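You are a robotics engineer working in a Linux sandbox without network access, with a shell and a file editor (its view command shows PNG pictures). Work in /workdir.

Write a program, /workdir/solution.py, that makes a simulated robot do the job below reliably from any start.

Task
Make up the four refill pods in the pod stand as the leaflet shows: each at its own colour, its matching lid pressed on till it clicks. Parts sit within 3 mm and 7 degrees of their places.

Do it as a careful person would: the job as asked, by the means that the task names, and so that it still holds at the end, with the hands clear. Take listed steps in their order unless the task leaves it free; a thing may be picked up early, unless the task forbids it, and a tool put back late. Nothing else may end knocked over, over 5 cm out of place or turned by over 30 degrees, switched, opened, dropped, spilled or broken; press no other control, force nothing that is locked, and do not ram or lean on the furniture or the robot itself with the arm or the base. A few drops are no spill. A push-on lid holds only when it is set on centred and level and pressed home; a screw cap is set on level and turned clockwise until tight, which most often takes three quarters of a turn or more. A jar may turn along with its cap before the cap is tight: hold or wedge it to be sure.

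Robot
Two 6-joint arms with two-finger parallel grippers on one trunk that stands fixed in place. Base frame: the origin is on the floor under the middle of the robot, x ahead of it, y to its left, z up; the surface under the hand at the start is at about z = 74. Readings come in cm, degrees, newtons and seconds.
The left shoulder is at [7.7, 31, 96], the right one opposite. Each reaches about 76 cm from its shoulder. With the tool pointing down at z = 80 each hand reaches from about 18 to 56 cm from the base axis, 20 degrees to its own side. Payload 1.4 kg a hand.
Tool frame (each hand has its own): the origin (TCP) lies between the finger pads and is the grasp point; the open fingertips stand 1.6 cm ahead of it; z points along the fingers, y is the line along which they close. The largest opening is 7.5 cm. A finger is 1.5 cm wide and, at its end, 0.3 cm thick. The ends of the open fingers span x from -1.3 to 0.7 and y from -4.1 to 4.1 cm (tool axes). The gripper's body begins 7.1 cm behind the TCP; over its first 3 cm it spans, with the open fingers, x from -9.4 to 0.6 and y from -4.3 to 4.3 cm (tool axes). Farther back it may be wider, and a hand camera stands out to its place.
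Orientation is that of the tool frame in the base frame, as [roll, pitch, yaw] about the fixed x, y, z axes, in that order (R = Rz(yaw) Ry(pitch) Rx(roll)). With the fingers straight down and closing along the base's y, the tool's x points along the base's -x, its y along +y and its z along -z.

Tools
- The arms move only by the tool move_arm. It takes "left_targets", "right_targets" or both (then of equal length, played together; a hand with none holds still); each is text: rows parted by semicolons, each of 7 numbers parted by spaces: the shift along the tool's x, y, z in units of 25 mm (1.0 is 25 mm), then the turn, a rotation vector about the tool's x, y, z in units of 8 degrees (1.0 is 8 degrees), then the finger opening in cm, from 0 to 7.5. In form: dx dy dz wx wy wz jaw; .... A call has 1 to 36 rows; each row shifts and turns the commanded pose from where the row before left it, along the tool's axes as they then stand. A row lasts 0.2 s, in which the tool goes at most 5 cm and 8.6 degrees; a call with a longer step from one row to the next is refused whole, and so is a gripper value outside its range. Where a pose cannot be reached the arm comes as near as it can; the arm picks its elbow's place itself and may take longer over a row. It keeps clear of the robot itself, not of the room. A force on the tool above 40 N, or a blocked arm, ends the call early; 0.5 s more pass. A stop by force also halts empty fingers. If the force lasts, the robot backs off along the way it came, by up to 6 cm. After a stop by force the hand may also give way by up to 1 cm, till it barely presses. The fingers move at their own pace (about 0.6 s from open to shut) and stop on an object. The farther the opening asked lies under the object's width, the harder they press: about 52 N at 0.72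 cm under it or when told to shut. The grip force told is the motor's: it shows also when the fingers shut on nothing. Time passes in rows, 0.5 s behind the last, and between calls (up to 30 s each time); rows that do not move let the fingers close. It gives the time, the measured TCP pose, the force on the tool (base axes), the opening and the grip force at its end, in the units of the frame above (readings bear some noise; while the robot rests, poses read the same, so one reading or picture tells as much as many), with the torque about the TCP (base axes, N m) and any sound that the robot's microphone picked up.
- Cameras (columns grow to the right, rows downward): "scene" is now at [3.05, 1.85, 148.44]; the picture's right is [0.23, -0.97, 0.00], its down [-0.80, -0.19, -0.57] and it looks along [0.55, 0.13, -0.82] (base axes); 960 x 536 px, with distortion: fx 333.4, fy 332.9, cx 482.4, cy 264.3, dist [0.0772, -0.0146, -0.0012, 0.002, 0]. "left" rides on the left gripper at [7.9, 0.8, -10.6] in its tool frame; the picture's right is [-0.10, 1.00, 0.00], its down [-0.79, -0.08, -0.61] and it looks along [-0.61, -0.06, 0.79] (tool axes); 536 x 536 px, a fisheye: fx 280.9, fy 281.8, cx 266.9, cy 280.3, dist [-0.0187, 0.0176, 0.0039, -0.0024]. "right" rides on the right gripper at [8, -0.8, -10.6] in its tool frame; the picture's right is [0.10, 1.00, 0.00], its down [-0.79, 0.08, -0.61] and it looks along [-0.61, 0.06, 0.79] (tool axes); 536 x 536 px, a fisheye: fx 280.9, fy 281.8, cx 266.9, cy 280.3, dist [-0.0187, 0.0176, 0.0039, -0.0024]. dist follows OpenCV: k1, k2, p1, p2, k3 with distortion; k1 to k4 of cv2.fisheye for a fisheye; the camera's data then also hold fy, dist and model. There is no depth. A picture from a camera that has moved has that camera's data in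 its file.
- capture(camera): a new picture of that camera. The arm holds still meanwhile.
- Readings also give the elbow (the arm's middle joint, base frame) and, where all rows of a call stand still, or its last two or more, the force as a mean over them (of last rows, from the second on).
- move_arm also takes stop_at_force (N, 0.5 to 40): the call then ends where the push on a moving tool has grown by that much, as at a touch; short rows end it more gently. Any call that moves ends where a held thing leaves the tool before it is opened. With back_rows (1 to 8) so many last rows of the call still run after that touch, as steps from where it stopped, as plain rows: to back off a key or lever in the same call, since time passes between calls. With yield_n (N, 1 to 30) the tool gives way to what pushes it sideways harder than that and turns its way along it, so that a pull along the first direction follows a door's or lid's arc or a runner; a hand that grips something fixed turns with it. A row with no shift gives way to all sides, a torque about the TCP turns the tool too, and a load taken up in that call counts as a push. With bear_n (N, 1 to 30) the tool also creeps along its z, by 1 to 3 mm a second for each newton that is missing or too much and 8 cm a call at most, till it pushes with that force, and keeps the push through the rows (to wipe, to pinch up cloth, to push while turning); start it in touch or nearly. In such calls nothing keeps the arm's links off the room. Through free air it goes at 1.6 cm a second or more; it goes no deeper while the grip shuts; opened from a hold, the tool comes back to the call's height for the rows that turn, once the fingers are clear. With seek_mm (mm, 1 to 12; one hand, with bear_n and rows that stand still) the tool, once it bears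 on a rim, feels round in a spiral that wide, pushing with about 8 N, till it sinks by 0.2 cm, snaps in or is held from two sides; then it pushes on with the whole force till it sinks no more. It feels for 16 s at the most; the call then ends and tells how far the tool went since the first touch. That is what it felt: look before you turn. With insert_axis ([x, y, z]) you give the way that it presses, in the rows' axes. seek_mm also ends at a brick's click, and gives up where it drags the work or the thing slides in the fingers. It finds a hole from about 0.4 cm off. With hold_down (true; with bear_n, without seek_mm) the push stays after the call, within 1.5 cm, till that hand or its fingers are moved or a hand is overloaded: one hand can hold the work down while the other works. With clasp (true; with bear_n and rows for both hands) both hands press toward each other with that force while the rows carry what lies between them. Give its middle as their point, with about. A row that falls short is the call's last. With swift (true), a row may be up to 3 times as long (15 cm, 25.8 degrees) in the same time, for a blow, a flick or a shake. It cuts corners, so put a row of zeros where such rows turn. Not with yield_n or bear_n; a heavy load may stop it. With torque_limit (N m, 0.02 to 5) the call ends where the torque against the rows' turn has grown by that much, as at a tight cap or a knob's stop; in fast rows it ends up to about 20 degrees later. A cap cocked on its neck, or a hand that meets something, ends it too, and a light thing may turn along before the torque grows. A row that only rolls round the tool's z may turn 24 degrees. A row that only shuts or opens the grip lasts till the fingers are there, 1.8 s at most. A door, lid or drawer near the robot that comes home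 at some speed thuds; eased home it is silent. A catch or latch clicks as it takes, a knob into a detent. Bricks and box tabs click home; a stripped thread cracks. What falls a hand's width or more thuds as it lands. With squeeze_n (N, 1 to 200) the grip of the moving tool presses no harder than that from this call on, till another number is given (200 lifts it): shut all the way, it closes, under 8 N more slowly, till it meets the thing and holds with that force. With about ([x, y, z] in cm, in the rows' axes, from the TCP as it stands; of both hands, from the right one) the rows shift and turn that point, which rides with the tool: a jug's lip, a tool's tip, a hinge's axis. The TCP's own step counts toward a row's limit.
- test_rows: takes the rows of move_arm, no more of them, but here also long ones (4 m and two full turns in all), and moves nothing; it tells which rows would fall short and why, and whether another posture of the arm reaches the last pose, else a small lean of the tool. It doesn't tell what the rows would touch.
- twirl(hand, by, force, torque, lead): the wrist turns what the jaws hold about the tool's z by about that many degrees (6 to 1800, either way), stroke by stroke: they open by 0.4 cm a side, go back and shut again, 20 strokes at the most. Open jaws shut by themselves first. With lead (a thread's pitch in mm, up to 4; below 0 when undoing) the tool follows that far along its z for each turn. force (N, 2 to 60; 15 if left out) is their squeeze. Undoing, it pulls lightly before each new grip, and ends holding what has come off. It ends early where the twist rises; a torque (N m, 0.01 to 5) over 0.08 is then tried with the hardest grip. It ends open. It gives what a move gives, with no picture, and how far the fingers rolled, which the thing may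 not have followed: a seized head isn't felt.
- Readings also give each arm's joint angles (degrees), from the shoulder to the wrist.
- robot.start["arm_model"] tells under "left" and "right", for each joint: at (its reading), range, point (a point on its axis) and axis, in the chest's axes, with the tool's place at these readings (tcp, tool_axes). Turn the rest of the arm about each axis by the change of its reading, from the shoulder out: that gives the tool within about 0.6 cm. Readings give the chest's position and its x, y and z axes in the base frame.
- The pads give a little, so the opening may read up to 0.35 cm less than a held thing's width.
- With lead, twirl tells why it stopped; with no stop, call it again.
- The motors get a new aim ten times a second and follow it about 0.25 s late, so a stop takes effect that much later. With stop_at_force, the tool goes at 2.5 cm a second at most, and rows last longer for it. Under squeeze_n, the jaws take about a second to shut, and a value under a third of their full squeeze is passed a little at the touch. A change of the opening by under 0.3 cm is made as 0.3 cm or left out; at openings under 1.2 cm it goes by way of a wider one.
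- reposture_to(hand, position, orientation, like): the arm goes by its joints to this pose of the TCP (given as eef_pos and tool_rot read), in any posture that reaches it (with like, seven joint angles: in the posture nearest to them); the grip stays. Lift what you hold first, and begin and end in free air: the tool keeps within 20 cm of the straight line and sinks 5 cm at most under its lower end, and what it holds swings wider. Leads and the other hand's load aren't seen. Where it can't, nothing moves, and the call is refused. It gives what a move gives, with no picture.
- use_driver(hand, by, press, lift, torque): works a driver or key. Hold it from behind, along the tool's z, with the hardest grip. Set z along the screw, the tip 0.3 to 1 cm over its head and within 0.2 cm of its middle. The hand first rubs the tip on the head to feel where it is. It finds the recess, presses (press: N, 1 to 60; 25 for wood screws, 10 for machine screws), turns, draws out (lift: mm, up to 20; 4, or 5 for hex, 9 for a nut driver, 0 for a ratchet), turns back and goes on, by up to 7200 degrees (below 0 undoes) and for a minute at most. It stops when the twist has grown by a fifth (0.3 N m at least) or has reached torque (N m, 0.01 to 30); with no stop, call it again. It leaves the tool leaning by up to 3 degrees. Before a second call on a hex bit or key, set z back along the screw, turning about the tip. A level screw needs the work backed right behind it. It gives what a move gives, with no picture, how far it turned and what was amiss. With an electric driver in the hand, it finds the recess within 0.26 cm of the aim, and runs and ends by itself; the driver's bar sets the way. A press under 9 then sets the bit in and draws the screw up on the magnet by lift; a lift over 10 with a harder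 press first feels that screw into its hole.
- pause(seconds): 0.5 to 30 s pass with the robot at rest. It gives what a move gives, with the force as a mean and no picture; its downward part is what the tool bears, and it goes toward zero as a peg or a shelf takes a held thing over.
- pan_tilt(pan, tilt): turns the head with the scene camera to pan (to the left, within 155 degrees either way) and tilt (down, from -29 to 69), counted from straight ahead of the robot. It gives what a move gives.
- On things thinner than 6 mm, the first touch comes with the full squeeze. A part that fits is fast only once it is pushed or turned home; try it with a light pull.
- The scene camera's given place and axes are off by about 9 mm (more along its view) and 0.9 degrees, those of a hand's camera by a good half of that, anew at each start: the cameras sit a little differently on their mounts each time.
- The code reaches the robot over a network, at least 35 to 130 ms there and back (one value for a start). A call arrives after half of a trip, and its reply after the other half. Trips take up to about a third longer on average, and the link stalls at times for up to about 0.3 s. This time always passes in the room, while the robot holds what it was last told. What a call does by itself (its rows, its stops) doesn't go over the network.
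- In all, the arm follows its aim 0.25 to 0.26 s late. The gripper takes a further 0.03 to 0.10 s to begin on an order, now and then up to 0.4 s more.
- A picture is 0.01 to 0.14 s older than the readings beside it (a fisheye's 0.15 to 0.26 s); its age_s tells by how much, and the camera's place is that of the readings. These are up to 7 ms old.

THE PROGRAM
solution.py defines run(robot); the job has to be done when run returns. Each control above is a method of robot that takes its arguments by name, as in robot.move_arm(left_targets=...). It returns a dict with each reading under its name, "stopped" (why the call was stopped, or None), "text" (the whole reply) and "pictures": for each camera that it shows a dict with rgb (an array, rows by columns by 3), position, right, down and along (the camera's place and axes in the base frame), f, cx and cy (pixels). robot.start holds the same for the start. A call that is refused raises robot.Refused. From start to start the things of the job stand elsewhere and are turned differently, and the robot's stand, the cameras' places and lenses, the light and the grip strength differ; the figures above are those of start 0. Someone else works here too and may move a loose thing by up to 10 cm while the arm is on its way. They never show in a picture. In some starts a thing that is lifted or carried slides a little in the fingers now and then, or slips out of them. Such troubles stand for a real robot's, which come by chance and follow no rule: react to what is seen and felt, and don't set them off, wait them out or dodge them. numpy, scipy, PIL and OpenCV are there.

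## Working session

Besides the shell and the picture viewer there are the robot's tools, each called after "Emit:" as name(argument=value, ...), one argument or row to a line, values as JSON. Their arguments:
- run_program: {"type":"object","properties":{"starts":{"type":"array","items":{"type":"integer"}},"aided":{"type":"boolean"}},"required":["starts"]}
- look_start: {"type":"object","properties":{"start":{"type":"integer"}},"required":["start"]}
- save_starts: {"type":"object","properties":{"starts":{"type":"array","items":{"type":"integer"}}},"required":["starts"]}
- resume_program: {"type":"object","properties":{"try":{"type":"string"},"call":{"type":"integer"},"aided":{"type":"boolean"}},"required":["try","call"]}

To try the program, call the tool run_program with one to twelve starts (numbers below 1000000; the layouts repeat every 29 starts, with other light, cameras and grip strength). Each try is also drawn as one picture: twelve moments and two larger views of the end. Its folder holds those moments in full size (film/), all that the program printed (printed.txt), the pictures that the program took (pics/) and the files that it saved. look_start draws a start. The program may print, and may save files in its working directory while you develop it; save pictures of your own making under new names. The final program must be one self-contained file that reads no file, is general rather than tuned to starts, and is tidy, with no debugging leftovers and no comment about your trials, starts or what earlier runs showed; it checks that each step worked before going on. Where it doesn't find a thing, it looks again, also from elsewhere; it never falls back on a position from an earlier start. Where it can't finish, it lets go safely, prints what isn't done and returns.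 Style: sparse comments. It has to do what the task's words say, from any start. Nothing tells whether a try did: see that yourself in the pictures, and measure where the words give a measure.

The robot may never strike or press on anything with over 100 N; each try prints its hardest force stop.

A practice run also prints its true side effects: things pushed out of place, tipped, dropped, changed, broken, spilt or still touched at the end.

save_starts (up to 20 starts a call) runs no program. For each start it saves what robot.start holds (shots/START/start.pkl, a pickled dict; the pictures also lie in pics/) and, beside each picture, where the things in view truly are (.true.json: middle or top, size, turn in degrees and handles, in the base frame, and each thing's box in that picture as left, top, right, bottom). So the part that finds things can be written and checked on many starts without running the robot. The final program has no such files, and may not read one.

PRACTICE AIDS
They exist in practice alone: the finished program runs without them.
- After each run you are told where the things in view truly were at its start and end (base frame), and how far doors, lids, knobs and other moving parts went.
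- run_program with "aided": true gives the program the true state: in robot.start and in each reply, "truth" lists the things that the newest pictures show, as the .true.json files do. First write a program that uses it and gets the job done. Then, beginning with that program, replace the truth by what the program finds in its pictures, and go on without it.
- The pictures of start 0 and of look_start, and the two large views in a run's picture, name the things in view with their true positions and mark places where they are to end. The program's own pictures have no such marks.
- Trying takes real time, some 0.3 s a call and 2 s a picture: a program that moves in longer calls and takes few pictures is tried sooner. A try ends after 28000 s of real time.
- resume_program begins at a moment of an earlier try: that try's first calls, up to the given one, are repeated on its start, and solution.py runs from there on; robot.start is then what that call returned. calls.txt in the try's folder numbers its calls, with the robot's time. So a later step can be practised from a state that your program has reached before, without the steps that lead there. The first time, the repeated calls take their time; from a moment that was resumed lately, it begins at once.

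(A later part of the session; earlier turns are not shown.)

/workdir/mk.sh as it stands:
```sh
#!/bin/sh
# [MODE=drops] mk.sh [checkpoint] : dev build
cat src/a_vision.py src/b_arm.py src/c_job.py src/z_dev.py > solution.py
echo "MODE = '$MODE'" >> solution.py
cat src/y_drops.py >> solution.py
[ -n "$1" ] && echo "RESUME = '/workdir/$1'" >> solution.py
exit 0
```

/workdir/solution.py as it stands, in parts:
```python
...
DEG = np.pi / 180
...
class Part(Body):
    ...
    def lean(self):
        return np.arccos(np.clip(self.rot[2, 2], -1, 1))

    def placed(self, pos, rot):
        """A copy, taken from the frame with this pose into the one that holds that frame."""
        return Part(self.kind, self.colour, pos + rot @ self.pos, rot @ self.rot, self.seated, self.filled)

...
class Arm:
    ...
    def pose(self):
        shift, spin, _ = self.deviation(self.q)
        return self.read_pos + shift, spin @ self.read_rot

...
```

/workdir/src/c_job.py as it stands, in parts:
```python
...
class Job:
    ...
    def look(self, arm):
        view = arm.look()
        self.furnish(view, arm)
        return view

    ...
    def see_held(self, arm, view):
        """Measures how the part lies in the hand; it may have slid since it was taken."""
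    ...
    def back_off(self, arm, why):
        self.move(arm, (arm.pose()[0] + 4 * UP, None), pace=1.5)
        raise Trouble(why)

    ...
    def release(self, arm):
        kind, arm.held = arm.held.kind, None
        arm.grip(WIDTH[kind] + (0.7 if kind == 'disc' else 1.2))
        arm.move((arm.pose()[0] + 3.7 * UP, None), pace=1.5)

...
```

```bash
cd /workdir && cat src/b_arm.py
```

```text
def tool(yaw, tilt):
    """Fingers down, leaning by tilt toward the heading yaw; the camera is on the near side."""
    return turn(UP * yaw) @ turn([0, np.pi - tilt, 0])


def camera_axes(picture):
    return Rotation.from_matrix(np.array([picture['right'], picture['down'], picture['along']]).T).as_matrix()


class Arm:
    """Moves a hand in true coordinates. The errors of its readings are learnt from its pictures."""
    JOINTS = [0, 1, 3, 4, 5, 6]

    def __init__(self, robot, side):
        self.robot, self.side = robot, side
        model = robot.start['arm_model'][side]
        chest, axes = np.array(robot.start['chest position']), np.array(robot.start['chest axes'])
        self.at = np.array(model['at'])[self.JOINTS] * DEG
        self.limits = np.array(model['range'])[self.JOINTS].T * DEG
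        self.points = np.array(model['point'])[self.JOINTS] @ axes + chest
        self.axes = unit(np.array(model['axis'])[self.JOINTS] @ axes)
        self.tip = model['tcp'] @ axes + chest, Rotation.from_matrix((model['tool_axes'] @ axes).T).as_matrix()
        # Joint offsets, sag of three joints, shift of the base, turn of the camera's mount.
        self.errors = np.zeros(15)
        self.errors_cov = np.diag(np.r_[np.array([1.5, 1.5, 1.5, 3, 3, 3, 0.5, 0.5, 0.5]) * DEG,
                                        [0.7] * 3, [0.4 * DEG] * 3] ** 2)
        self.rest = np.zeros(3), np.eye(3)
        self.jaw, self.held, self.clicked, self.idle = OPEN, None, False, 0.0
        self.note(robot.start)
        picture = robot.start['pictures'][side]
        self.given_lens = (picture['position'] - self.read_pos) @ self.read_rot, self.read_rot.T @ camera_axes(picture)
        self.lens, self.lens_fits, self.tone = self.given_lens, [], None
        self.find_lens(picture)

    def note(self, reply):
        self.read_pos = np.array(reply[self.side + '_eef_pos'])
        self.read_rot = Rotation.from_euler('xyz', reply[self.side + '_tool_rot'], degrees=True).as_matrix()
        self.q = np.array(reply[self.side + '_joint angles'])[self.JOINTS] * DEG
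        self.opening = reply[self.side + '_grip_width']
        self.force = np.array(reply[self.side + '_wrist_force'])
        self.clicked |= any('snap' in line or 'click' in line for line in reply.get('text', '').splitlines() if 'heard' in line)

    def load(self):
        """How much harder the hand is pushed up than it was in free air, at its last look."""
        return self.force[2] - self.idle

    def find_lens(self, picture):
        """Finds how the camera sits on the hand from the outline of the open fingers."""
        fingers = Fingers(self.read_pos, self.read_rot, self.opening)
        view = View(picture, self.given_lens, fingers, np.eye(6), self.tone)
        view.slide(fingers, lattice(1.44, 0.12, 3))
        view.fit([fingers], (4, 3, 2, 1.5, 1.5), camera=False)
        self.tone = view.tone
        if fingers.match > 0.72:
            self.lens_fits.append(np.r_[fingers.local(view.pos), turn_of(fingers.rot.T @ self.read_rot)])
            mean = np.median(self.lens_fits, 0)
            self.lens = mean[:3], turn(mean[3:]) @ self.given_lens[1]

    def forward(self, q):
        rot, shift, points, axes = np.eye(3), np.zeros(3), [], []
        for point, axis, angle in zip(self.points, self.axes, q - self.at):
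            points.append(rot @ point + shift)
            axes.append(rot @ axis)
            rot = rot @ turn(axis * angle)
            shift = points[-1] - rot @ point
        pos = rot @ self.tip[0] + shift
        return pos, rot @ self.tip[1], np.hstack([np.cross(axes, pos - np.array(points)), axes]).T

    def inverse(self, pos, rot, margin=0.0):
        """Joint angles for a read pose, and whether they reach it that far inside their limits."""
        q, weight = self.at, np.array([1, 1, 1, 20, 20, 20])
        for _ in range(25):
            now_pos, now_rot, jac = self.forward(q)
            miss = weight * np.r_[pos - now_pos, turn_of(rot @ now_rot.T)]
            if np.linalg.norm(miss) < 0.05:
                return q, True
            jac = jac * weight[:, None]
            step = np.linalg.solve(jac.T @ jac + 0.3 * np.eye(6), jac.T @ miss)
            q = np.clip(q + step * min(1, 0.5 / np.abs(step).max()), self.limits[0] + margin, self.limits[1] - margin)
        return q, False

    def deviation(self, q):
        """Shift and turn from the read to the true pose, and how they depend on the errors."""
        pos, rot, jac = self.forward(q)
        lever = jac[2, 1:4] / 30
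        true_pos, true_rot, _ = self.forward(q + self.errors[:6] + np.r_[0, self.errors[6:9] * lever, 0, 0])
        return (true_pos - pos + self.errors[9:12] + self.rest[0],
                self.rest[1] @ true_rot @ turn(self.errors[12:]) @ rot.T,
                np.hstack([jac, jac[:, 1:4] * lever, block_diag(np.eye(3), rot)]))

    def pose(self):
        shift, spin, _ = self.deviation(self.q)
        return self.read_pos + shift, spin @ self.read_rot

    def as_read(self, pos, rot, rounds=2):
        shift, spin, _ = self.deviation(self.q)
        for _ in range(rounds):
            shift, spin, _ = self.deviation(self.inverse(pos - shift, spin.T @ rot)[0])
        return pos - shift, spin.T @ rot

    def bearing(self, pos):
        return np.arctan2(pos[1] - self.points[0, 1], pos[0] - self.points[0, 0])

    def reaches(self, pos, rot):
        farther = pos + 1.3 * heading(self.bearing(pos))
        q, ok = self.inverse(*self.as_read(farther, rot, 1), margin=5 * DEG)
        return ok and np.linalg.svd(self.forward(q)[2][:3, :3], compute_uv=False)[-1] > 2.0

    def send(self, rows, **options):
        text = ';'.join(' '.join(f'{value:.5f}' for value in (*row, self.jaw)) for row in rows)
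        reply = self.robot.move_arm(**{self.side + '_targets': text}, **options)
        self.note(reply)
        return reply

    def move(self, *poses, pace=3.0, **options):
        """Goes in straight lines through true poses, by pace cm a row; no rotation given, none is made."""
        rows, last_pos, last_rot = [], self.read_pos, self.read_rot
        for pos, rot in poses:
            pos, rot = (pos - self.deviation(self.q)[0], last_rot) if rot is None else self.as_read(pos, rot)
            shift, spin = (pos - last_pos) @ last_rot, turn_of(last_rot.T @ rot)
            count = int(max(np.linalg.norm(shift) / pace, np.linalg.norm(spin) / (7 * DEG))) + 1
            rows += [np.r_[shift @ turn(spin * k / count) / 2.5, spin / (8 * DEG)] / count for k in range(count)]
            last_pos, last_rot = pos, rot
        rows.append(np.zeros(6))
        for first in range(0, len(rows), 36):
            reply = self.send(rows[first:first + 36], **options)
            if reply['stopped']:
                break
        return reply

    def offset_aim(self, pos):
        """Where to aim a small correction: the shoulder sticks in it, so a stretched arm goes too far out and up."""
        out = heading(self.bearing(pos))
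        stretch = np.clip(flat_distance(pos, self.points[0]) / 20 - 1.6, 0, 1)
        return pos - np.clip((pos - self.pose()[0]) @ out, -0.3, 0.3) * stretch / (1 + 0.6 * stretch) * (0.6 * out + 0.9 * UP)

    def grip(self, jaw, **options):
        self.jaw = jaw
        return self.send([np.zeros(6)] * 2, **options)

    def look(self):
        self.note(self.robot.pause(seconds=0.5))
        picture = self.robot.capture(camera=self.side)['pictures'][self.side]
        self.read_rot = camera_axes(picture) @ self.given_lens[1].T
        self.read_pos = picture['position'] - self.read_rot @ self.given_lens[0]
        if len(self.lens_fits) < 5 and self.opening > OPEN - 0.1:
            self.find_lens(picture)
        self.rest, self.idle = (np.zeros(3), np.eye(3)), self.force[2]
        basis = self.deviation(self.q)[2]
        cov = basis @ self.errors_cov @ basis.T + np.diag([0.06] * 3 + [0.2 * DEG] * 3) ** 2
        view = View(picture, self.lens, Fingers(*self.pose(), self.opening), cov, self.tone)
        self.tone = view.tone
        return view

    def learn(self, view):
        """Takes over the pose that a fitted view has found for the hand."""
        gain = self.errors_cov @ self.deviation(self.q)[2].T @ np.linalg.inv(view.cov)
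        self.errors = self.errors + gain @ view.moved
        self.errors_cov = self.errors_cov - gain @ (view.cov - view.moved_cov) @ gain.T
        pos, rot = self.pose()
        self.rest = view.world(view.pivot) - pos, view.rot @ self.lens[1].T @ rot.T
```

```bash
cd /workdir && cat src/c_job.py
```

```text
GRIP = np.array([-0.1, 0.0, 1.15])  # the point between the pads that a held part's axis runs through
TIP = np.array([0.58, 0.0, 1.6])  # the lowest corner of the fingertips
WIDTH = {'cup': 5.05, 'basket': 3.7, 'disc': 1.14, 'lid': 5.05}
TIP_HEIGHT = {'cup': 2.05, 'basket': 2.9, 'disc': 0.42, 'lid': 1.2}  # of the fingertips above the foot
ENTRY_Z = {'cup': 77.6, 'basket': 79.55, 'disc': 80.1, 'lid': 80.1}
TIP_FLOOR_Z = {'cup': 77.75, 'basket': 79.72, 'disc': 79.6, 'lid': 77.75}
SQUEEZE = 15
PARK = {'left': np.array([29.0, 42.0, 95.0]), 'right': np.array([29.0, -30.0, 95.0])}


class Trouble(Exception):
    """A step did not work; the hand is clear of things and the step may be tried afresh."""


def grasp_pose(part, yaw, tilt):
    rot = tool(yaw, tilt)
    point = part.world(UP * TIP_HEIGHT[part.kind]) + UP * (rot @ (GRIP - TIP))[2]
    return point - rot @ GRIP, rot


def raised(pose, height):
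    return pose[0] + UP * height, pose[1]


def apart(pose, other):
    return np.linalg.norm(pose[0] - other[0]), np.linalg.norm(turn_of(pose[1] @ other[1].T))


def clearance(pose, opening, things):
    """The least gap between a hand, with its camera, and the things."""
    fingers = Fingers(*pose, opening)
    outlines = [fingers.outline(side)[[7, 0, 1, 2, 3, 4, 5]] for side in (-1, 1)]
    points = np.vstack([np.linspace(a, b, 5) for outline in outlines for a, b in zip(outline, outline[1:])])
    points = fingers.world(np.vstack([points, [8.2, 0, -11.0]]))
    room = np.r_[np.zeros(len(points) - 1), 2.6]
    return min([np.min(thing.gap(points) - room) for thing in things], default=9.0)


class Job:
    def __init__(self, robot):
        self.arms = [Arm(robot, 'left'), Arm(robot, 'right')]
        self.active = self.arms[0]
        self.stand = None
        self.counts = dict.fromkeys(COLOURS, 0)
        self.closed = set()
        self.loose = []
        self.shunned = []  # things that stand for places where no part should be set down
        self.lost_at = None

    # Seeing

    def things(self):
        return ([self.stand] if self.stand else []) + self.loose

    def look(self, arm):
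        view = arm.look()
        self.furnish(view, arm)
        return view

    def furnish(self, view, arm):
        view.held = arm.held and arm.held.placed(*arm.pose())
        view.occluders = self.things() + [view.held] * bool(arm.held)

    def see_parts(self, arm, centre, span):
        """Looks at the loose parts around a place, and returns those that it finds."""
        view = self.look(arm)
        found = view.find_parts(centre, span)
        if found:
            view.occluders = [thing for thing in view.occluders if thing not in self.loose] + found
            view.fit(found, (2.5, 1.5, 1.5))
            arm.learn(view)
        trace('parts', arm, view, found)
        for part in found:
            if part.kind == 'basket':  # its rim mirrors the dark hand, so its size says little of its distance
                ray = part.world(part.pivot) - view.pos
                part.pos = part.pos - ray * part.moved[2] / ray[2]
        found = [part for part in found if part.match > 0.55]
        self.loose = found + [old for old in self.loose if not any(
            flat_distance(old.pos, new.pos) < 3 or new.colour and str(new) == str(old) for new in found)]
        return found

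    def stand_fits(self, view, centre):
        """Ever wider attempts to fit the stand, until one is good."""
        fits = []
        if self.stand:
            guess = Stand(self.stand.pos, self.stand.yaw(), self.counts)
            guess.slack[[0, 1, 5]] = 0.4, 0.4, 1.5 * DEG
            for span, reaches in ((0, ()), (1.0, ()), (2.5, (9, 7))):
                fits.append(view.match_stand(guess, span, reaches, known=True))
                if fits[-1][0].match > 0.78:
                    break
        if not any(stand.match > 0.65 for stand, _ in fits):
            place, yaw = view.find_stand(centre, 22)
            fits += [view.match_stand(Stand(place + along * heading(yaw), yaw + half, self.counts), 2.5, (12, 9, 7))
                     for half in (0, np.pi) for along in (0, -4, 4, -8, 8)]
        return fits

    def see_stand(self, arm):
        """Looks at the stand and returns the view, or None where the stand isn't found."""
        stand, view = max(self.stand_fits(self.look(arm), arm.pose()[0]), key=lambda fit: fit[0].match)
        trace('stand', arm, view, [stand])
        if stand.match < 0.55:
            return None
        self.stand = stand
        arm.learn(view)
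        self.furnish(view, arm)
        return view

    def see_held(self, arm, view):
        """Measures how the part lies in the hand; it may have slid since it was taken."""
        fits = []
        for slid in (False, True):
            self.furnish(view, arm)
            part = view.held.doubt(0.4, 0.4, 6 * DEG) if slid else view.held.doubt(0.06, 0.06, 0.7 * DEG)
            if slid:
                view.slide(part, lattice(0.9, 0.06) @ view.rot.T)
            if part.kind == 'disc':
                view.spin_disc(part, lattice(0.15, 0.05) @ view.rot.T)
            view.fit([part], (6, 4) * slid + (3, 2, 1.5, 1.5), camera=False)
            trace('held', arm, view, [part])
            fits.append(part)
            if part.match > 0.8:
                break
        part = fits[-1] if fits[-1].match > fits[0].match + 0.15 else fits[0]
        if part.match > 0.5:
            arm.held = part.relative_to(*arm.pose())
        self.furnish(view, arm)

    def seat(self, kind, colour):
        """A stand-in for a part in its seat, centred on what takes it."""
        pod = self.stand.pods[colour]
        place = self.stand.hole(colour) if kind == 'cup' else self.stand.world(pod[kind == 'disc'].pos)
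        return Part(kind, colour, [place[0], place[1], SEAT_Z[kind]], seated=True)

    def count(self, colour, change):
        self.counts[colour] += change
        self.stand = Stand(self.stand.pos, self.stand.yaw(), self.counts)

    def sits(self, view, colour):
        """Whether the last part of a pod is seen in its seat."""
        parts = [part.placed(self.stand.pos, self.stand.rot) for part in self.stand.pods[colour]]
        view.occluders = [self.stand.without(colour)] + parts + self.loose
        part = parts[-1].doubt(0.1, 0.1, 2 * DEG)
        if part.kind == 'disc':
            view.spin_disc(part, lattice(0.2, 0.05))
        view.fit([part], (3, 2, 1.5, 1.5), camera=False)
        trace('pod', None, view, [part])
        return view.confirms(part) and part.lean() < 6 * DEG and abs(part.pos[2] - SEAT_Z[part.kind]) < 0.3

    def survey(self, arm, x, y):
        """Brings a camera over a place; a held part stays upright."""
        place = np.array([x, y, 93.0])
        self.use(arm)
        yaw = arm.bearing(place)
        rot = self.carrying(arm, place, yaw)[1] if arm.held else tool(yaw, 12 * DEG)
        while not arm.reaches(place, rot) and flat_distance(place, arm.points[0]) > 34:
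            place = place - heading(yaw)
        self.travel(arm, (place, rot))
        return place + 3 * heading(yaw)

    def find_stand(self, arm):
        spots = [(41, 14), (36, 26), (36, 0), (48, 14), (30, 14), (44, 36), (40, -14)]
        for x, y in ([self.stand.pos[:2] - [4, 0]] if self.stand else []) + spots:
            self.survey(arm, x, y)
            if self.see_stand(arm):
                return
        raise Trouble('the stand is not to be seen')

    def find(self, kind, colour):
        """The known loose parts of a kind; where there are none, it looks all over the table."""
        spots = [(44, 48), (44, -19)][::1 if kind in ('cup', 'basket') else -1]
        spots += [(42, 24), (40, 2), (44, -36), (42, 62), (30, -20), (30, 20), (30, 48), (52, 12)]
        while True:
            known = [part for part in self.loose if part.kind == kind and part.colour in (None, colour)]
            if not self.lost_at and (known or not spots):
                return known
            spot, self.lost_at = self.lost_at or spots.pop(0), None
            arm = self.nearest_arms(spot)[0]
            self.see_parts(arm, self.survey(arm, *spot), 20)

    # Moving

    def nearest_arms(self, place):
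        return sorted(self.arms, key=lambda arm: flat_distance(place, arm.points[0]))

    def use(self, arm):
        if arm is not self.active:
            self.park(self.active)
        self.active = arm

    def park(self, arm):
        self.travel(arm, (PARK[arm.side], tool(0, 0)))

    def move(self, arm, *poses, pace=3.0):
        """Moves a hand and notices when its part has slipped out."""
        arm.move(*poses, pace=pace)
        if arm.held and arm.opening < WIDTH[arm.held.kind] - 0.8:
            part, arm.held, self.lost_at = arm.held, None, tuple(arm.pose()[0][:2])
            arm.move((arm.pose()[0] + 4 * UP, None))
            arm.jaw = OPEN
            raise Trouble(f'the {part} slipped out of the hand')

    def travel(self, arm, goal):
        """Goes to a pose by a way that is clear of everything on the table."""
        for _ in range(2):
            start, poses = arm.pose(), []
            if flat_distance(start[0], goal[0]) > 1.5:
                way = np.linspace(start[0], goal[0], 20) * [1, 1, 0]
                hang = max(1.8, start[0][2] - arm.held.placed(*start).pos[2] if arm.held else 0)
                level = hang + 1.0 + max([TRAY_Z + 3.8] + [thing.top() for thing in self.things() if thing.gap(way).min() < 12])
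                poses = [raised(pose, level - pose[0][2]) for pose in (start, goal) if pose[0][2] < level - 0.3]
            self.move(arm, *poses, goal)
            if apart(arm.pose(), goal)[0] < 0.8:
                return
        raise Trouble(f'the {arm.side} hand did not get to its place')

    def settle(self, arm, pos, across, height=0.15):
        """Works off what the soft joints fall short by, and tells whether the hand got down to the place."""
        for _ in range(5):
            miss = arm.pose()[0] - pos
            if np.hypot(*miss[:2]) < across and abs(miss[2]) < height or arm.load() > 6 or miss[2] > 1.0:
                break
            self.move(arm, (arm.offset_aim(pos), None), pace=1.0)
        trace('settle', arm, pos)
        return arm.pose()[0][2] - pos[2] < max(0.3, height)

    def back_off(self, arm, why):
        self.move(arm, (arm.pose()[0] + 4 * UP, None), pace=1.5)
        raise Trouble(why)

    # Planning

    def best_yaw(self, arm, part, tilt):
        """The cost and the heading of the best grasp of a part where it is, or None."""
        things = [thing for thing in self.loose if flat_distance(thing.pos, part.pos) > 1.5] + [self.stand]
        for colour in COLOURS:
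            if flat_distance(self.stand.hole(colour), part.pos) < 1.5:
                things[-1] = self.stand.without(colour)
        far = flat_distance(part.pos, arm.points[0]) > 45 and tilt > 25 * DEG
        options = []
        for swing in (0, -15, 15, -30, 30, -45, 45, -60, 60, -80, 80)[:7 if far else 11]:
            yaw = arm.bearing(part.pos) + swing * DEG
            gap = clearance(grasp_pose(part, yaw, tilt), WIDTH[part.kind] + 1.4, things)
            options.append((abs(swing) / 60 + 6 * max(0.0, 0.9 - gap), yaw))
        for cost, yaw in sorted(options):
            pose = grasp_pose(part, yaw, tilt)
            if arm.reaches(*raised(pose, max(3.0, 85.0 - pose[0][2]))) and arm.reaches(*pose):
                return cost, yaw
        return None

    def plan(self, arm, part, goal, steepest=45 * DEG):
        """The tilt and the heading with which an arm can take a part and set it down at a goal."""
        reach = max(flat_distance(place, arm.points[0]) for place in (part.pos, goal.pos))
        plans = []
        for tilt in np.arange(8 * DEG, steepest, 4 * DEG):
            if reach < 47 + 27 * np.sin(tilt) and len(plans) < 2:
                take = self.best_yaw(arm, part, tilt)
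                put = take and self.best_yaw(arm, goal, tilt)
                if put:
                    plans.append((take[0] + put[0] + tilt / (12 * DEG), tilt, take[1]))
        return min(plans)[1:] if plans else None

    def free_spots(self, kind):
        """Stand-ins for a part at places on the bare table that both arms reach, the handiest first."""
        spots = lattice(24, 2.0) + [36, 0, TABLE_Z]
        spots = spots[(spots[:, 0] > 27) & np.all([thing.gap(spots) > 6 for thing in self.things() + self.shunned], 0)]
        spots = sorted(spots, key=lambda spot: max(flat_distance(spot, arm.points[0]) for arm in self.arms) + abs(spot[0] - 33))
        return [Part(kind, None, spot) for spot in spots[:30]]

    def held_tilt(self, arm):
        axis = arm.held.rot[:, 2]
        return np.arctan2(-axis[0], -axis[2])

    def carrying(self, arm, foot, yaw):
        """The hand's pose that has its part upright with its foot at a place."""
        rot = tool(yaw, self.held_tilt(arm))
        rot = turn(np.cross(rot @ arm.held.rot[:, 2], UP)) @ rot
        return foot - rot @ arm.held.pos, rot

    # Handling

    def take(self, arm, part, tilt, yaw):
        kind = part.kind
        self.use(arm)
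        arm.jaw = WIDTH[kind] + 1.4
        lift = part.height - TIP_HEIGHT[kind] + 2.0
        for _ in range(3):
            self.travel(arm, raised(grasp_pose(part, yaw, tilt), lift))
            self.loose.remove(part)
            part = next((new for new in self.see_parts(arm, part.pos, 12)
                         if str(new) == str(part) and flat_distance(new.pos, part.pos) < 2.5), None)
            if part is None:
                raise Trouble(f'a {kind} has left its place')
            pose = grasp_pose(part, yaw, tilt)
            distance, angle = apart(raised(pose, lift), arm.pose())
            if distance < 1.0 and angle < 2 * DEG:
                break
        arm.move(raised(pose, lift - 1.5), raised(pose, 0.5), pace=1.0)
        if self.settle(arm, pose[0] + 0.5 * UP, 0.3, 0.5):
            arm.move((pose[0], None), pace=1.0)
        if not self.settle(arm, pose[0], 0.12):
            self.back_off(arm, f'the fingers did not get round the {part}')
        reply = arm.grip(0.0, squeeze_n=SQUEEZE)
        trace('grip', arm, reply)
        if abs(arm.opening - WIDTH[kind] + 0.1) > 0.45:
            arm.grip(WIDTH[kind] + 1.4)
            self.back_off(arm, f'the grasp of the {part} missed')
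        self.loose.remove(part)
        if part.pos[2] > TABLE_Z + 0.2:
            self.shunned.append(part)
        arm.held = part.relative_to(*arm.pose())
        arm.held.seated = False
        arm.held.pos[1] -= arm.held.world(UP * TIP_HEIGHT[kind])[1]

    def release(self, arm):
        kind, arm.held = arm.held.kind, None
        arm.grip(WIDTH[kind] + (0.7 if kind == 'disc' else 1.2))
        arm.move((arm.pose()[0] + 3.7 * UP, None), pace=1.5)

    def set_down(self, arm):
        """Sets the held part down on a free spot of the table."""
        for _ in range(4):
            options = ((spot, self.best_yaw(arm, spot, self.held_tilt(arm))) for spot in self.free_spots(arm.held.kind))
            spot, (_, yaw) = next((option for option in options if option[1]), (None, (0, 0)))
            if spot is None:
                break
            self.travel(arm, self.carrying(arm, spot.pos + 5 * UP, yaw))
            view = self.look(arm)
            self.see_held(arm, view)
            if view.share('table', lattice(3.5, 0.25) + spot.pos) < 0.9:
                self.shunned.append(spot)
                continue
            pose = self.carrying(arm, spot.pos, yaw)
            self.move(arm, raised(pose, 0.8), pace=1.5)
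            self.move(arm, (pose[0] - 0.05 * UP, None), pace=0.5)
            trace('settle', arm, pose[0])
            self.loose.append(Part(arm.held.kind, arm.held.colour, spot.pos))
            return self.release(arm)
        raise Trouble('there is no free spot on the table')

    def insert(self, arm, colour):
        kind = arm.held.kind

        def at(z):
            return self.carrying(arm, self.seat(kind, colour).pos * [1, 1, 0] + UP * z, grasp[1])

        hover = ENTRY_Z[kind] + (1.5 if kind == 'lid' else 1.0)
        grasp, planned_for = None, None
        for _ in range(5):
            if grasp is None or flat_distance(planned_for, self.stand.hole(colour)) > 2.5:
                planned_for = self.stand.hole(colour)
                grasp = self.best_yaw(arm, self.seat(kind, colour), self.held_tilt(arm))
                if grasp is None:
                    return self.set_down(arm)
            self.travel(arm, at(hover))
            view = self.see_stand(arm)
            if view is None:
                self.find_stand(arm)
                continue
            self.see_held(arm, view)
            distance, angle = apart(at(hover), arm.pose())
            if distance < 0.8 and angle < 3 * DEG:
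                break
        else:
            raise Trouble(f'the {arm.held} could not be lined up')
        arm.clicked = False
        entry, down = at(ENTRY_Z[kind] + 0.25), at(SEAT_Z[kind])
        down = raised(down, max(0.0, TIP_FLOOR_Z[kind] - (down[0] + down[1] @ TIP)[2]))
        self.move(arm, entry, pace=1.0)
        self.settle(arm, entry[0], 0.1 if kind == 'cup' else 0.06, 0.25)
        for goal in np.linspace(entry[0], down[0], int((entry[0] - down[0])[2] / 1.1) + 2)[1:]:
            self.move(arm, (goal, None), pace=0.6)
            if not self.settle(arm, goal, 0.3, 0.25):
                self.back_off(arm, f'the {arm.held} did not go in')
        self.release(arm)
        self.count(colour, 1)
        if not self.check(arm, colour):
            self.count(colour, -1)
            self.lost_at = tuple(self.stand.hole(colour)[:2])
            raise Trouble(f'the {kind} does not sit right')
        if arm.clicked and kind == 'lid':
            self.closed.add(colour)

    def check(self, arm, colour):
        """Whether the last part of a pod sits right, seen from here or else from higher up."""
        for _ in range(2):
            view = self.see_stand(arm)
            if view and self.sits(view, colour):
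                return True
            pos, rot = arm.pose()
            arm.jaw = OPEN
            self.travel(arm, (pos + 3 * UP + 2 * rot[:, 1] - 2 * heading(arm.bearing(pos)), rot))
        return False

    def press(self, colour):
        """Presses a lid with the shut fingertips until it clicks."""
        lid = self.seat('lid', colour)
        arm, (tilt, yaw) = next(((arm, plan) for arm in [self.active] + self.arms
                                 for plan in [self.plan(arm, lid, lid)] if plan), (None, (0, 0)))
        if arm is None:
            raise Trouble('the lid is out of reach')
        self.use(arm)
        rot = arm.pose()[1]
        if flat_distance(arm.pose()[0], lid.pos) > 1.5:
            rot = tool(yaw, tilt)
            self.travel(arm, raised(grasp_pose(lid, yaw, tilt), 3.7))
            if not self.check(arm, colour):
                raise Trouble('the lid does not sit right')
            return
        touch = lid.world(UP * lid.height) - rot @ TIP
        arm.clicked = False
        arm.grip(0.0)
        arm.move((touch + 0.7 * UP, None), pace=1.0)
        self.settle(arm, touch + 0.7 * UP, 0.25, 0.5)
        step, depth = arm.pose()[0][2] - touch[2] + 0.5, 0.0
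        while not arm.clicked and max(arm.load(), arm.force[2] - 3) < 30 and depth < 4.5:
            stopped = arm.move((arm.pose()[0] - step * UP, None), pace=0.3)['stopped']
            step, depth = 0.4 if arm.load() < 22 else 0.2, depth + step
            trace('settle', arm, touch)
            if stopped:
                break
        arm.move((arm.pose()[0] + (depth + 2.0) * UP, None), pace=1.5)
        if not arm.clicked:
            raise Trouble('the lid did not click')
        self.closed.add(colour)

    def fetch(self, kind, colour):
        """Takes a part for a pod; where no arm can bring it there alone, it goes to a spot between the arms."""
        parts = self.find(kind, colour)
        if not parts:
            raise Trouble(f'no {kind} is to be seen')
        trace('checkpoint', None, self)
        seat = self.seat(kind, colour)
        arms, steepest = self.nearest_arms(seat.pos), 45 * DEG
        least = self.plan(arms[0], seat, seat)
        if least is None:
            raise Trouble('the pod is out of reach')
        if kind in ('disc', 'lid'):
            steepest = max(21 * DEG, least[0] + 5 * DEG)
        for arm in arms:
            for part in sorted(parts, key=lambda part: -flat_distance(part.pos, arm.points[0])):
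                plan = self.plan(arm, part, seat, steepest)
                if plan:
                    trace('plan', arm, part, colour, plan)
                    return self.take(arm, part, *plan)
        part = min(parts, key=lambda part: flat_distance(part.pos, seat.pos))
        arm = self.nearest_arms(part.pos)[0]
        for spot in self.free_spots(kind)[:8]:
            plan = self.plan(arm, part, spot)
            if plan:
                trace('plan', arm, part, spot.pos, plan)
                self.take(arm, part, *plan)
                return self.set_down(arm)
        raise Trouble(f'the {part} is out of reach')

    def done(self, kind, colour):
        return colour in self.closed if kind == 'lid' else self.counts[colour] > KINDS.index(kind)

    def complete(self, kind, colour):
        """Does one step of the leaflet for one pod, trying afresh after each trouble."""
        troubles = 0
        for _ in range(24):
            if self.done(kind, colour) or troubles > 5:
                break
            try:
                if self.counts[colour] == len(KINDS):
                    self.press(colour)
                elif self.active.held:
                    self.insert(self.active, colour)
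                else:
                    self.fetch(kind, colour)
            except Trouble as trouble:
                print(f'{colour} pod: {trouble}')
                trace('trouble', None, trouble)
                troubles += 1 + 2 * str(trouble).endswith('to be seen')
        if self.active.held:
            self.set_down(self.active)

    def work(self):
        if not self.stand:
            self.find_stand(self.active)
        for step, kind in enumerate(KINDS):
            for colour in sorted(COLOURS, key=lambda c: -flat_distance(self.stand.hole(c), self.arms[0].points[0])):
                if self.counts[colour] >= step:
                    self.complete(kind, colour)
        self.park(self.active)
        print('closed:', sorted(self.closed))


def run(robot):
    Job(robot).work()
```

```bash
cd /workdir && cat src/z_dev.py src/y_drops.py off.py
```

```text
# ---------------------------------------------------------------- development hooks
import pickle as _pickle, time as _time, traceback as _tb, os as _os
np.set_printoptions(suppress=True, precision=2, linewidth=200)


def log(*a):
    with open('debug.txt', 'a') as f:
        print(*[round(float(x), 2) if isinstance(x, (float, np.floating)) else x for x in a], file=f)


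class Recorder:
    def __init__(self, robot):
        self._r, self.start, self.Refused, self.n, self.rec, self.truth = robot, robot.start, robot.Refused, 0, [], robot.start.get('truth')
        global REC
        REC = self

    def __getattr__(self, name):
        def call(**k):
            self.n += 1
            r = getattr(self._r, name)(**k)
            s = dict(r)
            if r.get('pictures'):
                s['pictures'] = {c: {a: b for a, b in p.items() if a != 'rgb'} for c, p in r['pictures'].items()}
            self.rec.append((name, k, s))
            if r.get('truth'):
                self.truth = r['truth']
            if name != 'capture':
                extra = [l for l in r['text'].split('\n') if l and not l.startswith(('left_', 'right_', 'time', 'chest', 'head', 'left joints', 'right joints', 'truth'))]
                if extra:
                    log('   #%d' % self.n, extra)
            return r
        return call

    def save(self):
        _pickle.dump(dict(start=dict(self.start), rec=self.rec, states=self.states), open('rec.pkl', 'wb'))


def overlay(view, bodies, sc=2):
    im = cv2.resize(np.clip(view.rgb[..., ::-1] * 120, 0, 255).astype(np.uint8), None, fx=sc, fy=sc, interpolation=cv2.INTER_CUBIC)
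    for b in bodies:
        P, g, m, f, t = view.measure(b, 1.5)
        for u, ok in zip(view.project(P), f & (np.abs(m) < .9)):
            cv2.circle(im, tuple(np.round(((u + .5) * sc - .5) * 16).astype(int)), 12, (0, 255, 255) if ok else (255, 0, 255), -1, cv2.LINE_AA, 4)
    return im


NAMES = {'cup': 'pod cup', 'lid': 'pod lid', 'basket': 'coffee basket', 'disc': 'spreader disc', 'stand': 'pod stand'}


View.bodies = property(lambda v: [b for b in v.occluders if b.kind == 'stand' or b.seated])


def true_of(b):
    T = [t for t in (REC.truth or []) if t['name'] == NAMES[b.kind]]
    if not T:
        return ''
    t = min(T, key=lambda t: flat_distance(t['centre'], b.pos))
    return 'TRUE %s %s tilt %s' % (t['centre'][:2], t['foot_top_z'], t['tilt']) + (' yaw %s' % t['yaw'] if b.kind == 'stand' else '')


def trace(what, arm, *a):
    n = '#%d' % REC.n
    if what in ('parts', 'stand', 'held', 'pod'):
        view, bodies = a
        if what == 'parts':
            log(n, what, arm.side, 'moved', view.moved[:3], view.moved[3:] / DEG, '|', '; '.join('%s %.1f %.1f %.2f m%.2f' % (b, *b.pos, b.match) for b in bodies))
        elif what == 'stand':
            b = bodies[0]
            log(n, what, b.pos, b.yaw() / DEG, 'm', b.match, b.seen, 'moved', view.moved[:3], view.moved[3:] / DEG)
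        else:
            for b in bodies:
                log(n, what, str(b), b.pos, 'lean', b.rot[:2, 2] / DEG, 'm', b.match, b.seen, 'moved', b.moved[:3], true_of(b))
        key = REC.n
        if getattr(REC, 'key', None) != key:
            REC.key, REC.bodies = key, []
        REC.bodies += view.bodies if what == 'stand' else bodies
        cv2.imwrite('v%03d.jpg' % key, overlay(view, REC.bodies)[:760], [cv2.IMWRITE_JPEG_QUALITY, 85])
    elif what == 'checkpoint':
        _pickle.dump(freeze(a[0], {}), open('ck%03d.pkl' % (REC.n + REC.base), 'wb'))
    elif what == 'settle':
        log(n, what, arm.pose()[0] - a[0], 'F', arm.force, 'w', arm.opening)
    elif what == 'grip':
        log(n, what, arm.opening, a[0][arm.side + '_finger_force'])
    elif what == 'plan':
        log('\n' + n, 'PLAN', arm.side, str(a[0]), a[0].pos, '->', a[1], 'tilt', a[2][0] / DEG, 'swing', (a[2][1] - arm.bearing(a[0].pos)) / DEG, 't', REC.rec[-1][2].get('time'))
    else:
        log(n, what.upper(), *a)


def freeze(o, memo):
    if isinstance(o, (Job, Arm, Body)):
        if id(o) not in memo:
            memo[id(o)] = d = {'__c': type(o).__name__}
            d.update({k: freeze(v, memo) for k, v in vars(o).items() if k != 'robot'})
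        return memo[id(o)]
    if isinstance(o, dict):
        return {k: freeze(v, memo) for k, v in o.items()}
    return type(o)(freeze(v, memo) for v in o) if isinstance(o, (list, tuple)) else o


def thaw(o, memo, robot):
    if isinstance(o, dict) and '__c' in o:
        if id(o) not in memo:
            memo[id(o)] = x = object.__new__(globals()[o['__c']])
            x.__dict__.update({k: thaw(v, memo, robot) for k, v in o.items() if k != '__c'})
            if o['__c'] in ('Job', 'Arm'):
                x.robot = robot
        return memo[id(o)]
    if isinstance(o, dict):
        return {k: thaw(v, memo, robot) for k, v in o.items()}
    return type(o)(thaw(v, memo, robot) for v in o) if isinstance(o, (list, tuple)) else o


_look = Job.look


def _look_hook(self, arm):
    REC.states[REC.n + 2] = freeze(self, {}), arm.side
    return _look(self, arm)


Job.look = _look_hook


def _run(robot):
    robot.states = {}
    robot.base = 0
    if RESUME:
        robot.base = int(RESUME[-7:-4])
        job = thaw(_pickle.load(open(RESUME, 'rb')), {}, robot)
        for k, v in NEW_FIELDS.items():
            job.__dict__.setdefault(k, v)
        job.work()
    else:
        Job(robot).work()


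NEW_FIELDS = {}
RESUME = ''


def run(robot):
    rec = Recorder(robot)
    t0 = _time.time()
    try:
        _run(rec)
    except Exception:
        log(_tb.format_exc())
        print(_tb.format_exc()[-600:])
    finally:
        rec.save()
        log('calls', rec.n, 'wall', _time.time() - t0, 'cpu', _time.process_time())


def let_fall(job, arm, rng):
    pos, rot = arm.pose()
    h = rng.uniform(5.0, 8.0)
    way = heading(rng.uniform(0, 2 * np.pi)) * rng.uniform(0, 1.5)
    up = np.r_[UP * h / 3 @ arm.read_rot / 2.5, 0, 0, 0]
    side = np.r_[way @ arm.read_rot / 2.5, rng.normal(0, 0.4, 3)]
    w = arm.opening + 0.6
    rows = [(*up, 0)] * 3 + [(*(side * [1, 1, 1, 0.5, 0.5, 0.5]), 0)] * 2 + [(*(side * [1, 1, 1, 0.5, 0.5, 0.5]), w)] * 2 + [(0,) * 6 + (w,)] * 2
    arm.note(arm.robot.move_arm(**{arm.side + '_targets': ';'.join(' '.join('%.4f' % v for v in row) for row in rows)}))
    arm.grip(0.0)


def _drops(self):
    rng = np.random.default_rng(int(self.arms[0].read_pos[0] * 1000))
    self.find_stand(self.active)
    for kinds in (('cup', 'basket'), ('lid', 'disc')):
        self.find(kinds[0], 'red')
        for part in [p for p in self.loose if p.kind in kinds]:
            try:
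                part = next((p for p in self.loose if str(p) == str(part) and flat_distance(p.pos, part.pos) < 2), None)
                arm = part and self.nearest_arms(part.pos)[0]
                plan = part and self.plan(arm, part, part)
                if not plan:
                    continue
                self.take(arm, part, *plan)
                let_fall(self, arm, rng)
                arm.held, arm.jaw = None, OPEN
                place = part.pos[:2]
                log('#%d' % REC.n, 'DROP', str(part), part.pos)
                self.see_parts(arm, self.survey(arm, *place), 20)
            except Trouble as t:
                log('TROUBLE', t)
        arm = self.active
        x, y = (46, 50) if kinds[0] == 'cup' else (46, -19)
        for dx, dy in ((-6, 0), (0, 9), (0, -9), (6, 0)):
            self.survey(arm, x + dx, y + dy)
            self.see_parts(arm, np.array([x, y, 0]), 20)
    self.park(self.active)


if MODE == 'drops':
    Job.work = _drops
"""Offline access to recorded states: for r in Run(name): job,arm = r.at(n)."""
import sys,os,pickle,glob,cv2,numpy as np
_src=open('/workdir/solution.py').read().split("\nRESUME = '/")[0]
exec(compile(_src,'/workdir/solution.py','exec'),globals())
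Job.look=_look
LOG=[]
def log(*a): LOG.append(' '.join(str(round(float(x),2)) if isinstance(x,(float,np.floating)) else str(x) for x in a))
class Run:
    def __init__(s,name):
        s.d=d=glob.glob('/workdir/runs/'+name+'*')[0]; s.name=os.path.basename(d); L=pickle.load(open(d+'/rec.pkl','rb')); s.rec=L['rec']; s.states=L['states']; s.start=L['start']
        pics=sorted([p for p in glob.glob(d+'/pics/*.png') if not os.path.basename(p).startswith('000')],key=lambda p:int(os.path.basename(p).split('_')[0]))
        caps=[i+1 for i,r in enumerate(s.rec) if r[2].get('pictures')]; s.pic=dict(zip(caps,pics[len(pics)-len(caps):]))
        s.lines={}
        for l in open(d+'/debug.txt'):
            if l.startswith('#'): s.lines.setdefault(int(l[1:].split()[0]),[]).append(l)
    def having(s,word): return [n for n in s.states if n in s.pic and any(word in l for l in s.lines.get(n,[]))]
    def at(s,n):
        global REC
        s.n=n; s.base=0; s.truth=s.rec[n-1][2].get('truth'); REC=s
        st,side=s.states[n]; job=thaw(st,{},s)
        for k,v in NEW_FIELDS.items(): job.__dict__.setdefault(k,v)
        if 'pods' in vars(job):
            job.counts={c:len(p) for c,p in job.pods.items()}
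            if job.stand: job.stand=Stand(job.stand.pos,job.stand.yaw(),job.counts)
        return job,job.arms[side=='right']
    def pause(s,seconds):
        return next(r[2] for r in s.rec[:s.n][::-1] if 'left_eef_pos' in r[2])
    def capture(s,camera):
        r=dict(s.rec[s.n-1][2]); r['pictures']={c:dict(p,rgb=cv2.imread(s.pic[s.n])[...,::-1].copy()) for c,p in r['pictures'].items()}; return r
    def true(s,kind,pos):
        T=[t for t in s.truth or [] if t['name']==NAMES[kind]]
        if T:
            t=min(T,key=lambda t:np.linalg.norm(np.array(t['centre'])-pos))
            if np.linalg.norm(np.array(t['centre'])-pos)<3: return t
def runs(*names): return [Run(os.path.basename(d)) for n in names for d in sorted(glob.glob('/workdir/runs/'+n+'*'))]
os.makedirs('/workdir/tmp/rp',exist_ok=True); os.chdir('/workdir/tmp/rp')
```

```bash
cd /workdir && sed -n 345,385p src/a_vision.py; cat tmp/t29.py; cat tmp/t28.py; ls runs | tail -30
```

```text
        cv2.circle(self.whole, tuple(self.centre.astype(int)), int(1.08 * self.focal[0]), 1, -1)
        self.whole[:4] = self.whole[-4:] = self.whole[:, :4] = self.whole[:, -4:] = 0
        self.free = self.whole * (self.gripper_mask(fingers) == 0)
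        rgb = cv2.GaussianBlur(picture['rgb'].astype(np.float32), (0, 0), 0.6)
        smooth = cv2.GaussianBlur(rgb, (0, 0), 0.8)
        self.tone = self.table_tone(smooth, tone)
        gain = (TABLE_RGB / self.tone).astype(np.float32)
        self.rgb, logs = rgb * gain, np.log(smooth * gain + 0.03)
        red, blue, light = logs[..., 0] - logs[..., 1], logs[..., 2] - logs[..., 1], self.rgb.mean(2)
        self.layers = {
            'red': (red > 0.45) & (blue > -0.5),
            'yellow': (blue < -0.45) & (red > -0.05) & (red < 0.6),
            'green': (red < -0.36) & (blue < -0.2),
            'blue': (blue > 0.3) & (red < 0),
            'table': (np.abs(red + 0.18) < 0.1) & (np.abs(blue + 0.11) < 0.1) & (light > 0.4),
            'dark': (light < 0.68) & (red > -0.12) & (red < 0.4) & (np.abs(blue) < 0.3),
            'white': np.clip((blue + 0.25) / 0.1, 0.6, 4) * ((light > 0.55) & (np.abs(red) < 0.3) & (np.abs(blue) < 0.3)),
        }

    def project(self, points):
        x = self.local(points)
        radius = np.hypot(x[..., 0], x[..., 1]) + 1e-12
        angle = np.minimum(np.arctan2(radius, x[..., 2]), 1.4)
        return x[..., :2] * (angle * np.polyval(self.dist, angle ** 2) / radius)[..., None] * self.focal + self.centre

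    def gripper_mask(self, fingers):
        mask = np.zeros_like(self.whole)
        bar = np.array([[0.9, y, -5.9] for y in (-9, -4, 0, 4, 9)] + [[4, y, -11.5] for y in (9, 4, 0, -4, -9)])
        for outline in (fingers.outline(-1), fingers.outline(1), bar):
            dense = np.vstack([np.linspace(a, b, 6) for a, b in zip(outline, np.roll(outline, -1, 0))])
            cv2.fillPoly(mask, [np.round(self.project(fingers.world(dense))).astype(np.int32)], 1)
        return cv2.dilate(mask, np.ones((7, 7), np.uint8))

    def table_tone(self, rgb, tone):
        """The table's colour in this picture, sought near the one it last had."""
        points = lattice(34, 0.5) + [self.pos[0], self.pos[1], TABLE_Z]
        points = points[on_table(points)]
        samples = self.sample(rgb, self.project(points[self.visible(points)])) + 1
        tone = np.median(samples, 0) if tone is None else tone
        for _ in range(3):
            alike = np.log(samples / tone).std(1) < 0.045
import sys; sys.path.insert(0,'/workdir')
from off import *
import collections
for r in runs('012'):
    print(r.name,collections.Counter(l.split('[')[0].split()[-1] for L in r.lines.values() for l in L if 'DROP' in l),[l.strip() for l in open(r.d+'/debug.txt') if 'TROUBLE' in l or 'Error' in l])
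    seen=[]
    for n in sorted(r.pic):
        for t in r.rec[n-1][2].get('truth',[]):
            if t['tilt']>3 and t['name']!='pod stand' and t['centre'][2]<78 and not any(t['name']==s['name'] and flat_distance(t['centre'],s['centre'])<1 for s in seen):
                seen.append(t); print('   ',n,t['name'],t['centre'],'tilt',t['tilt'],'yaw',t['yaw'])
import sys; sys.path.insert(0,'/workdir')
from off import *
r=Run('011_start2'); ims=[]
for n in sorted(r.pic):
    if n<83: continue
    T=[t for t in r.rec[n-1][2].get('truth',[]) if t['name']=='coffee basket' and t['tilt']>60]
    if T and len(ims)<4:
        job,arm=r.at(n); v=job.look(arm); c=v.project(np.array(T[0]['centre'])); print(n,T[0],v.pos)
        im=cv2.copyMakeBorder(cv2.imread(r.pic[n]),99,99,99,99,0); x,y=c.astype(int)+99; ims.append(cv2.resize(im[y-55:y+55,x-55:x+55],None,fx=4,fy=4,interpolation=cv2.INTER_CUBIC))
cv2.imwrite('/workdir/tmp/a.png',np.hstack(ims))
004_start1
005_start1
005_start7
006_start1
007_start3
008_start3
009_start16
009_start4
010_start0
010_start10
010_start13
010_start21
010_start25
010_start4
011_start11
011_start12
011_start14
011_start15
011_start17
011_start18
011_start19
011_start2
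011_start5
011_start6
011_start8
011_start9
012_start20
012_start22
012_start23
012_start24
```

```bash
cd /workdir && python - <<'E'
s=open('src/c_job.py').read()
s=s.replace("""                self.back_off(arm, f'the {arm.held} did not go in')
        self.release(arm)
""","""                self.back_off(arm, f'the {arm.held} did not go in')
        if kind in ('disc', 'lid'):
            self.see_held(arm, self.look(arm))
            if arm.held.placed(*arm.pose()).lean() > 6 * DEG:
                self.back_off(arm, f'the {arm.held} has caught on the rim')
        self.release(arm)
""")
open('src/c_job.py','w').write(s)
E
./mk.sh && tail -3 solution.py && python -c "import ast;ast.parse(open('solution.py').read())" && grep -n "^MODE" solution.py
```

```text
if MODE == 'drops':
    Job.work = _drops
1432:MODE = ''
```

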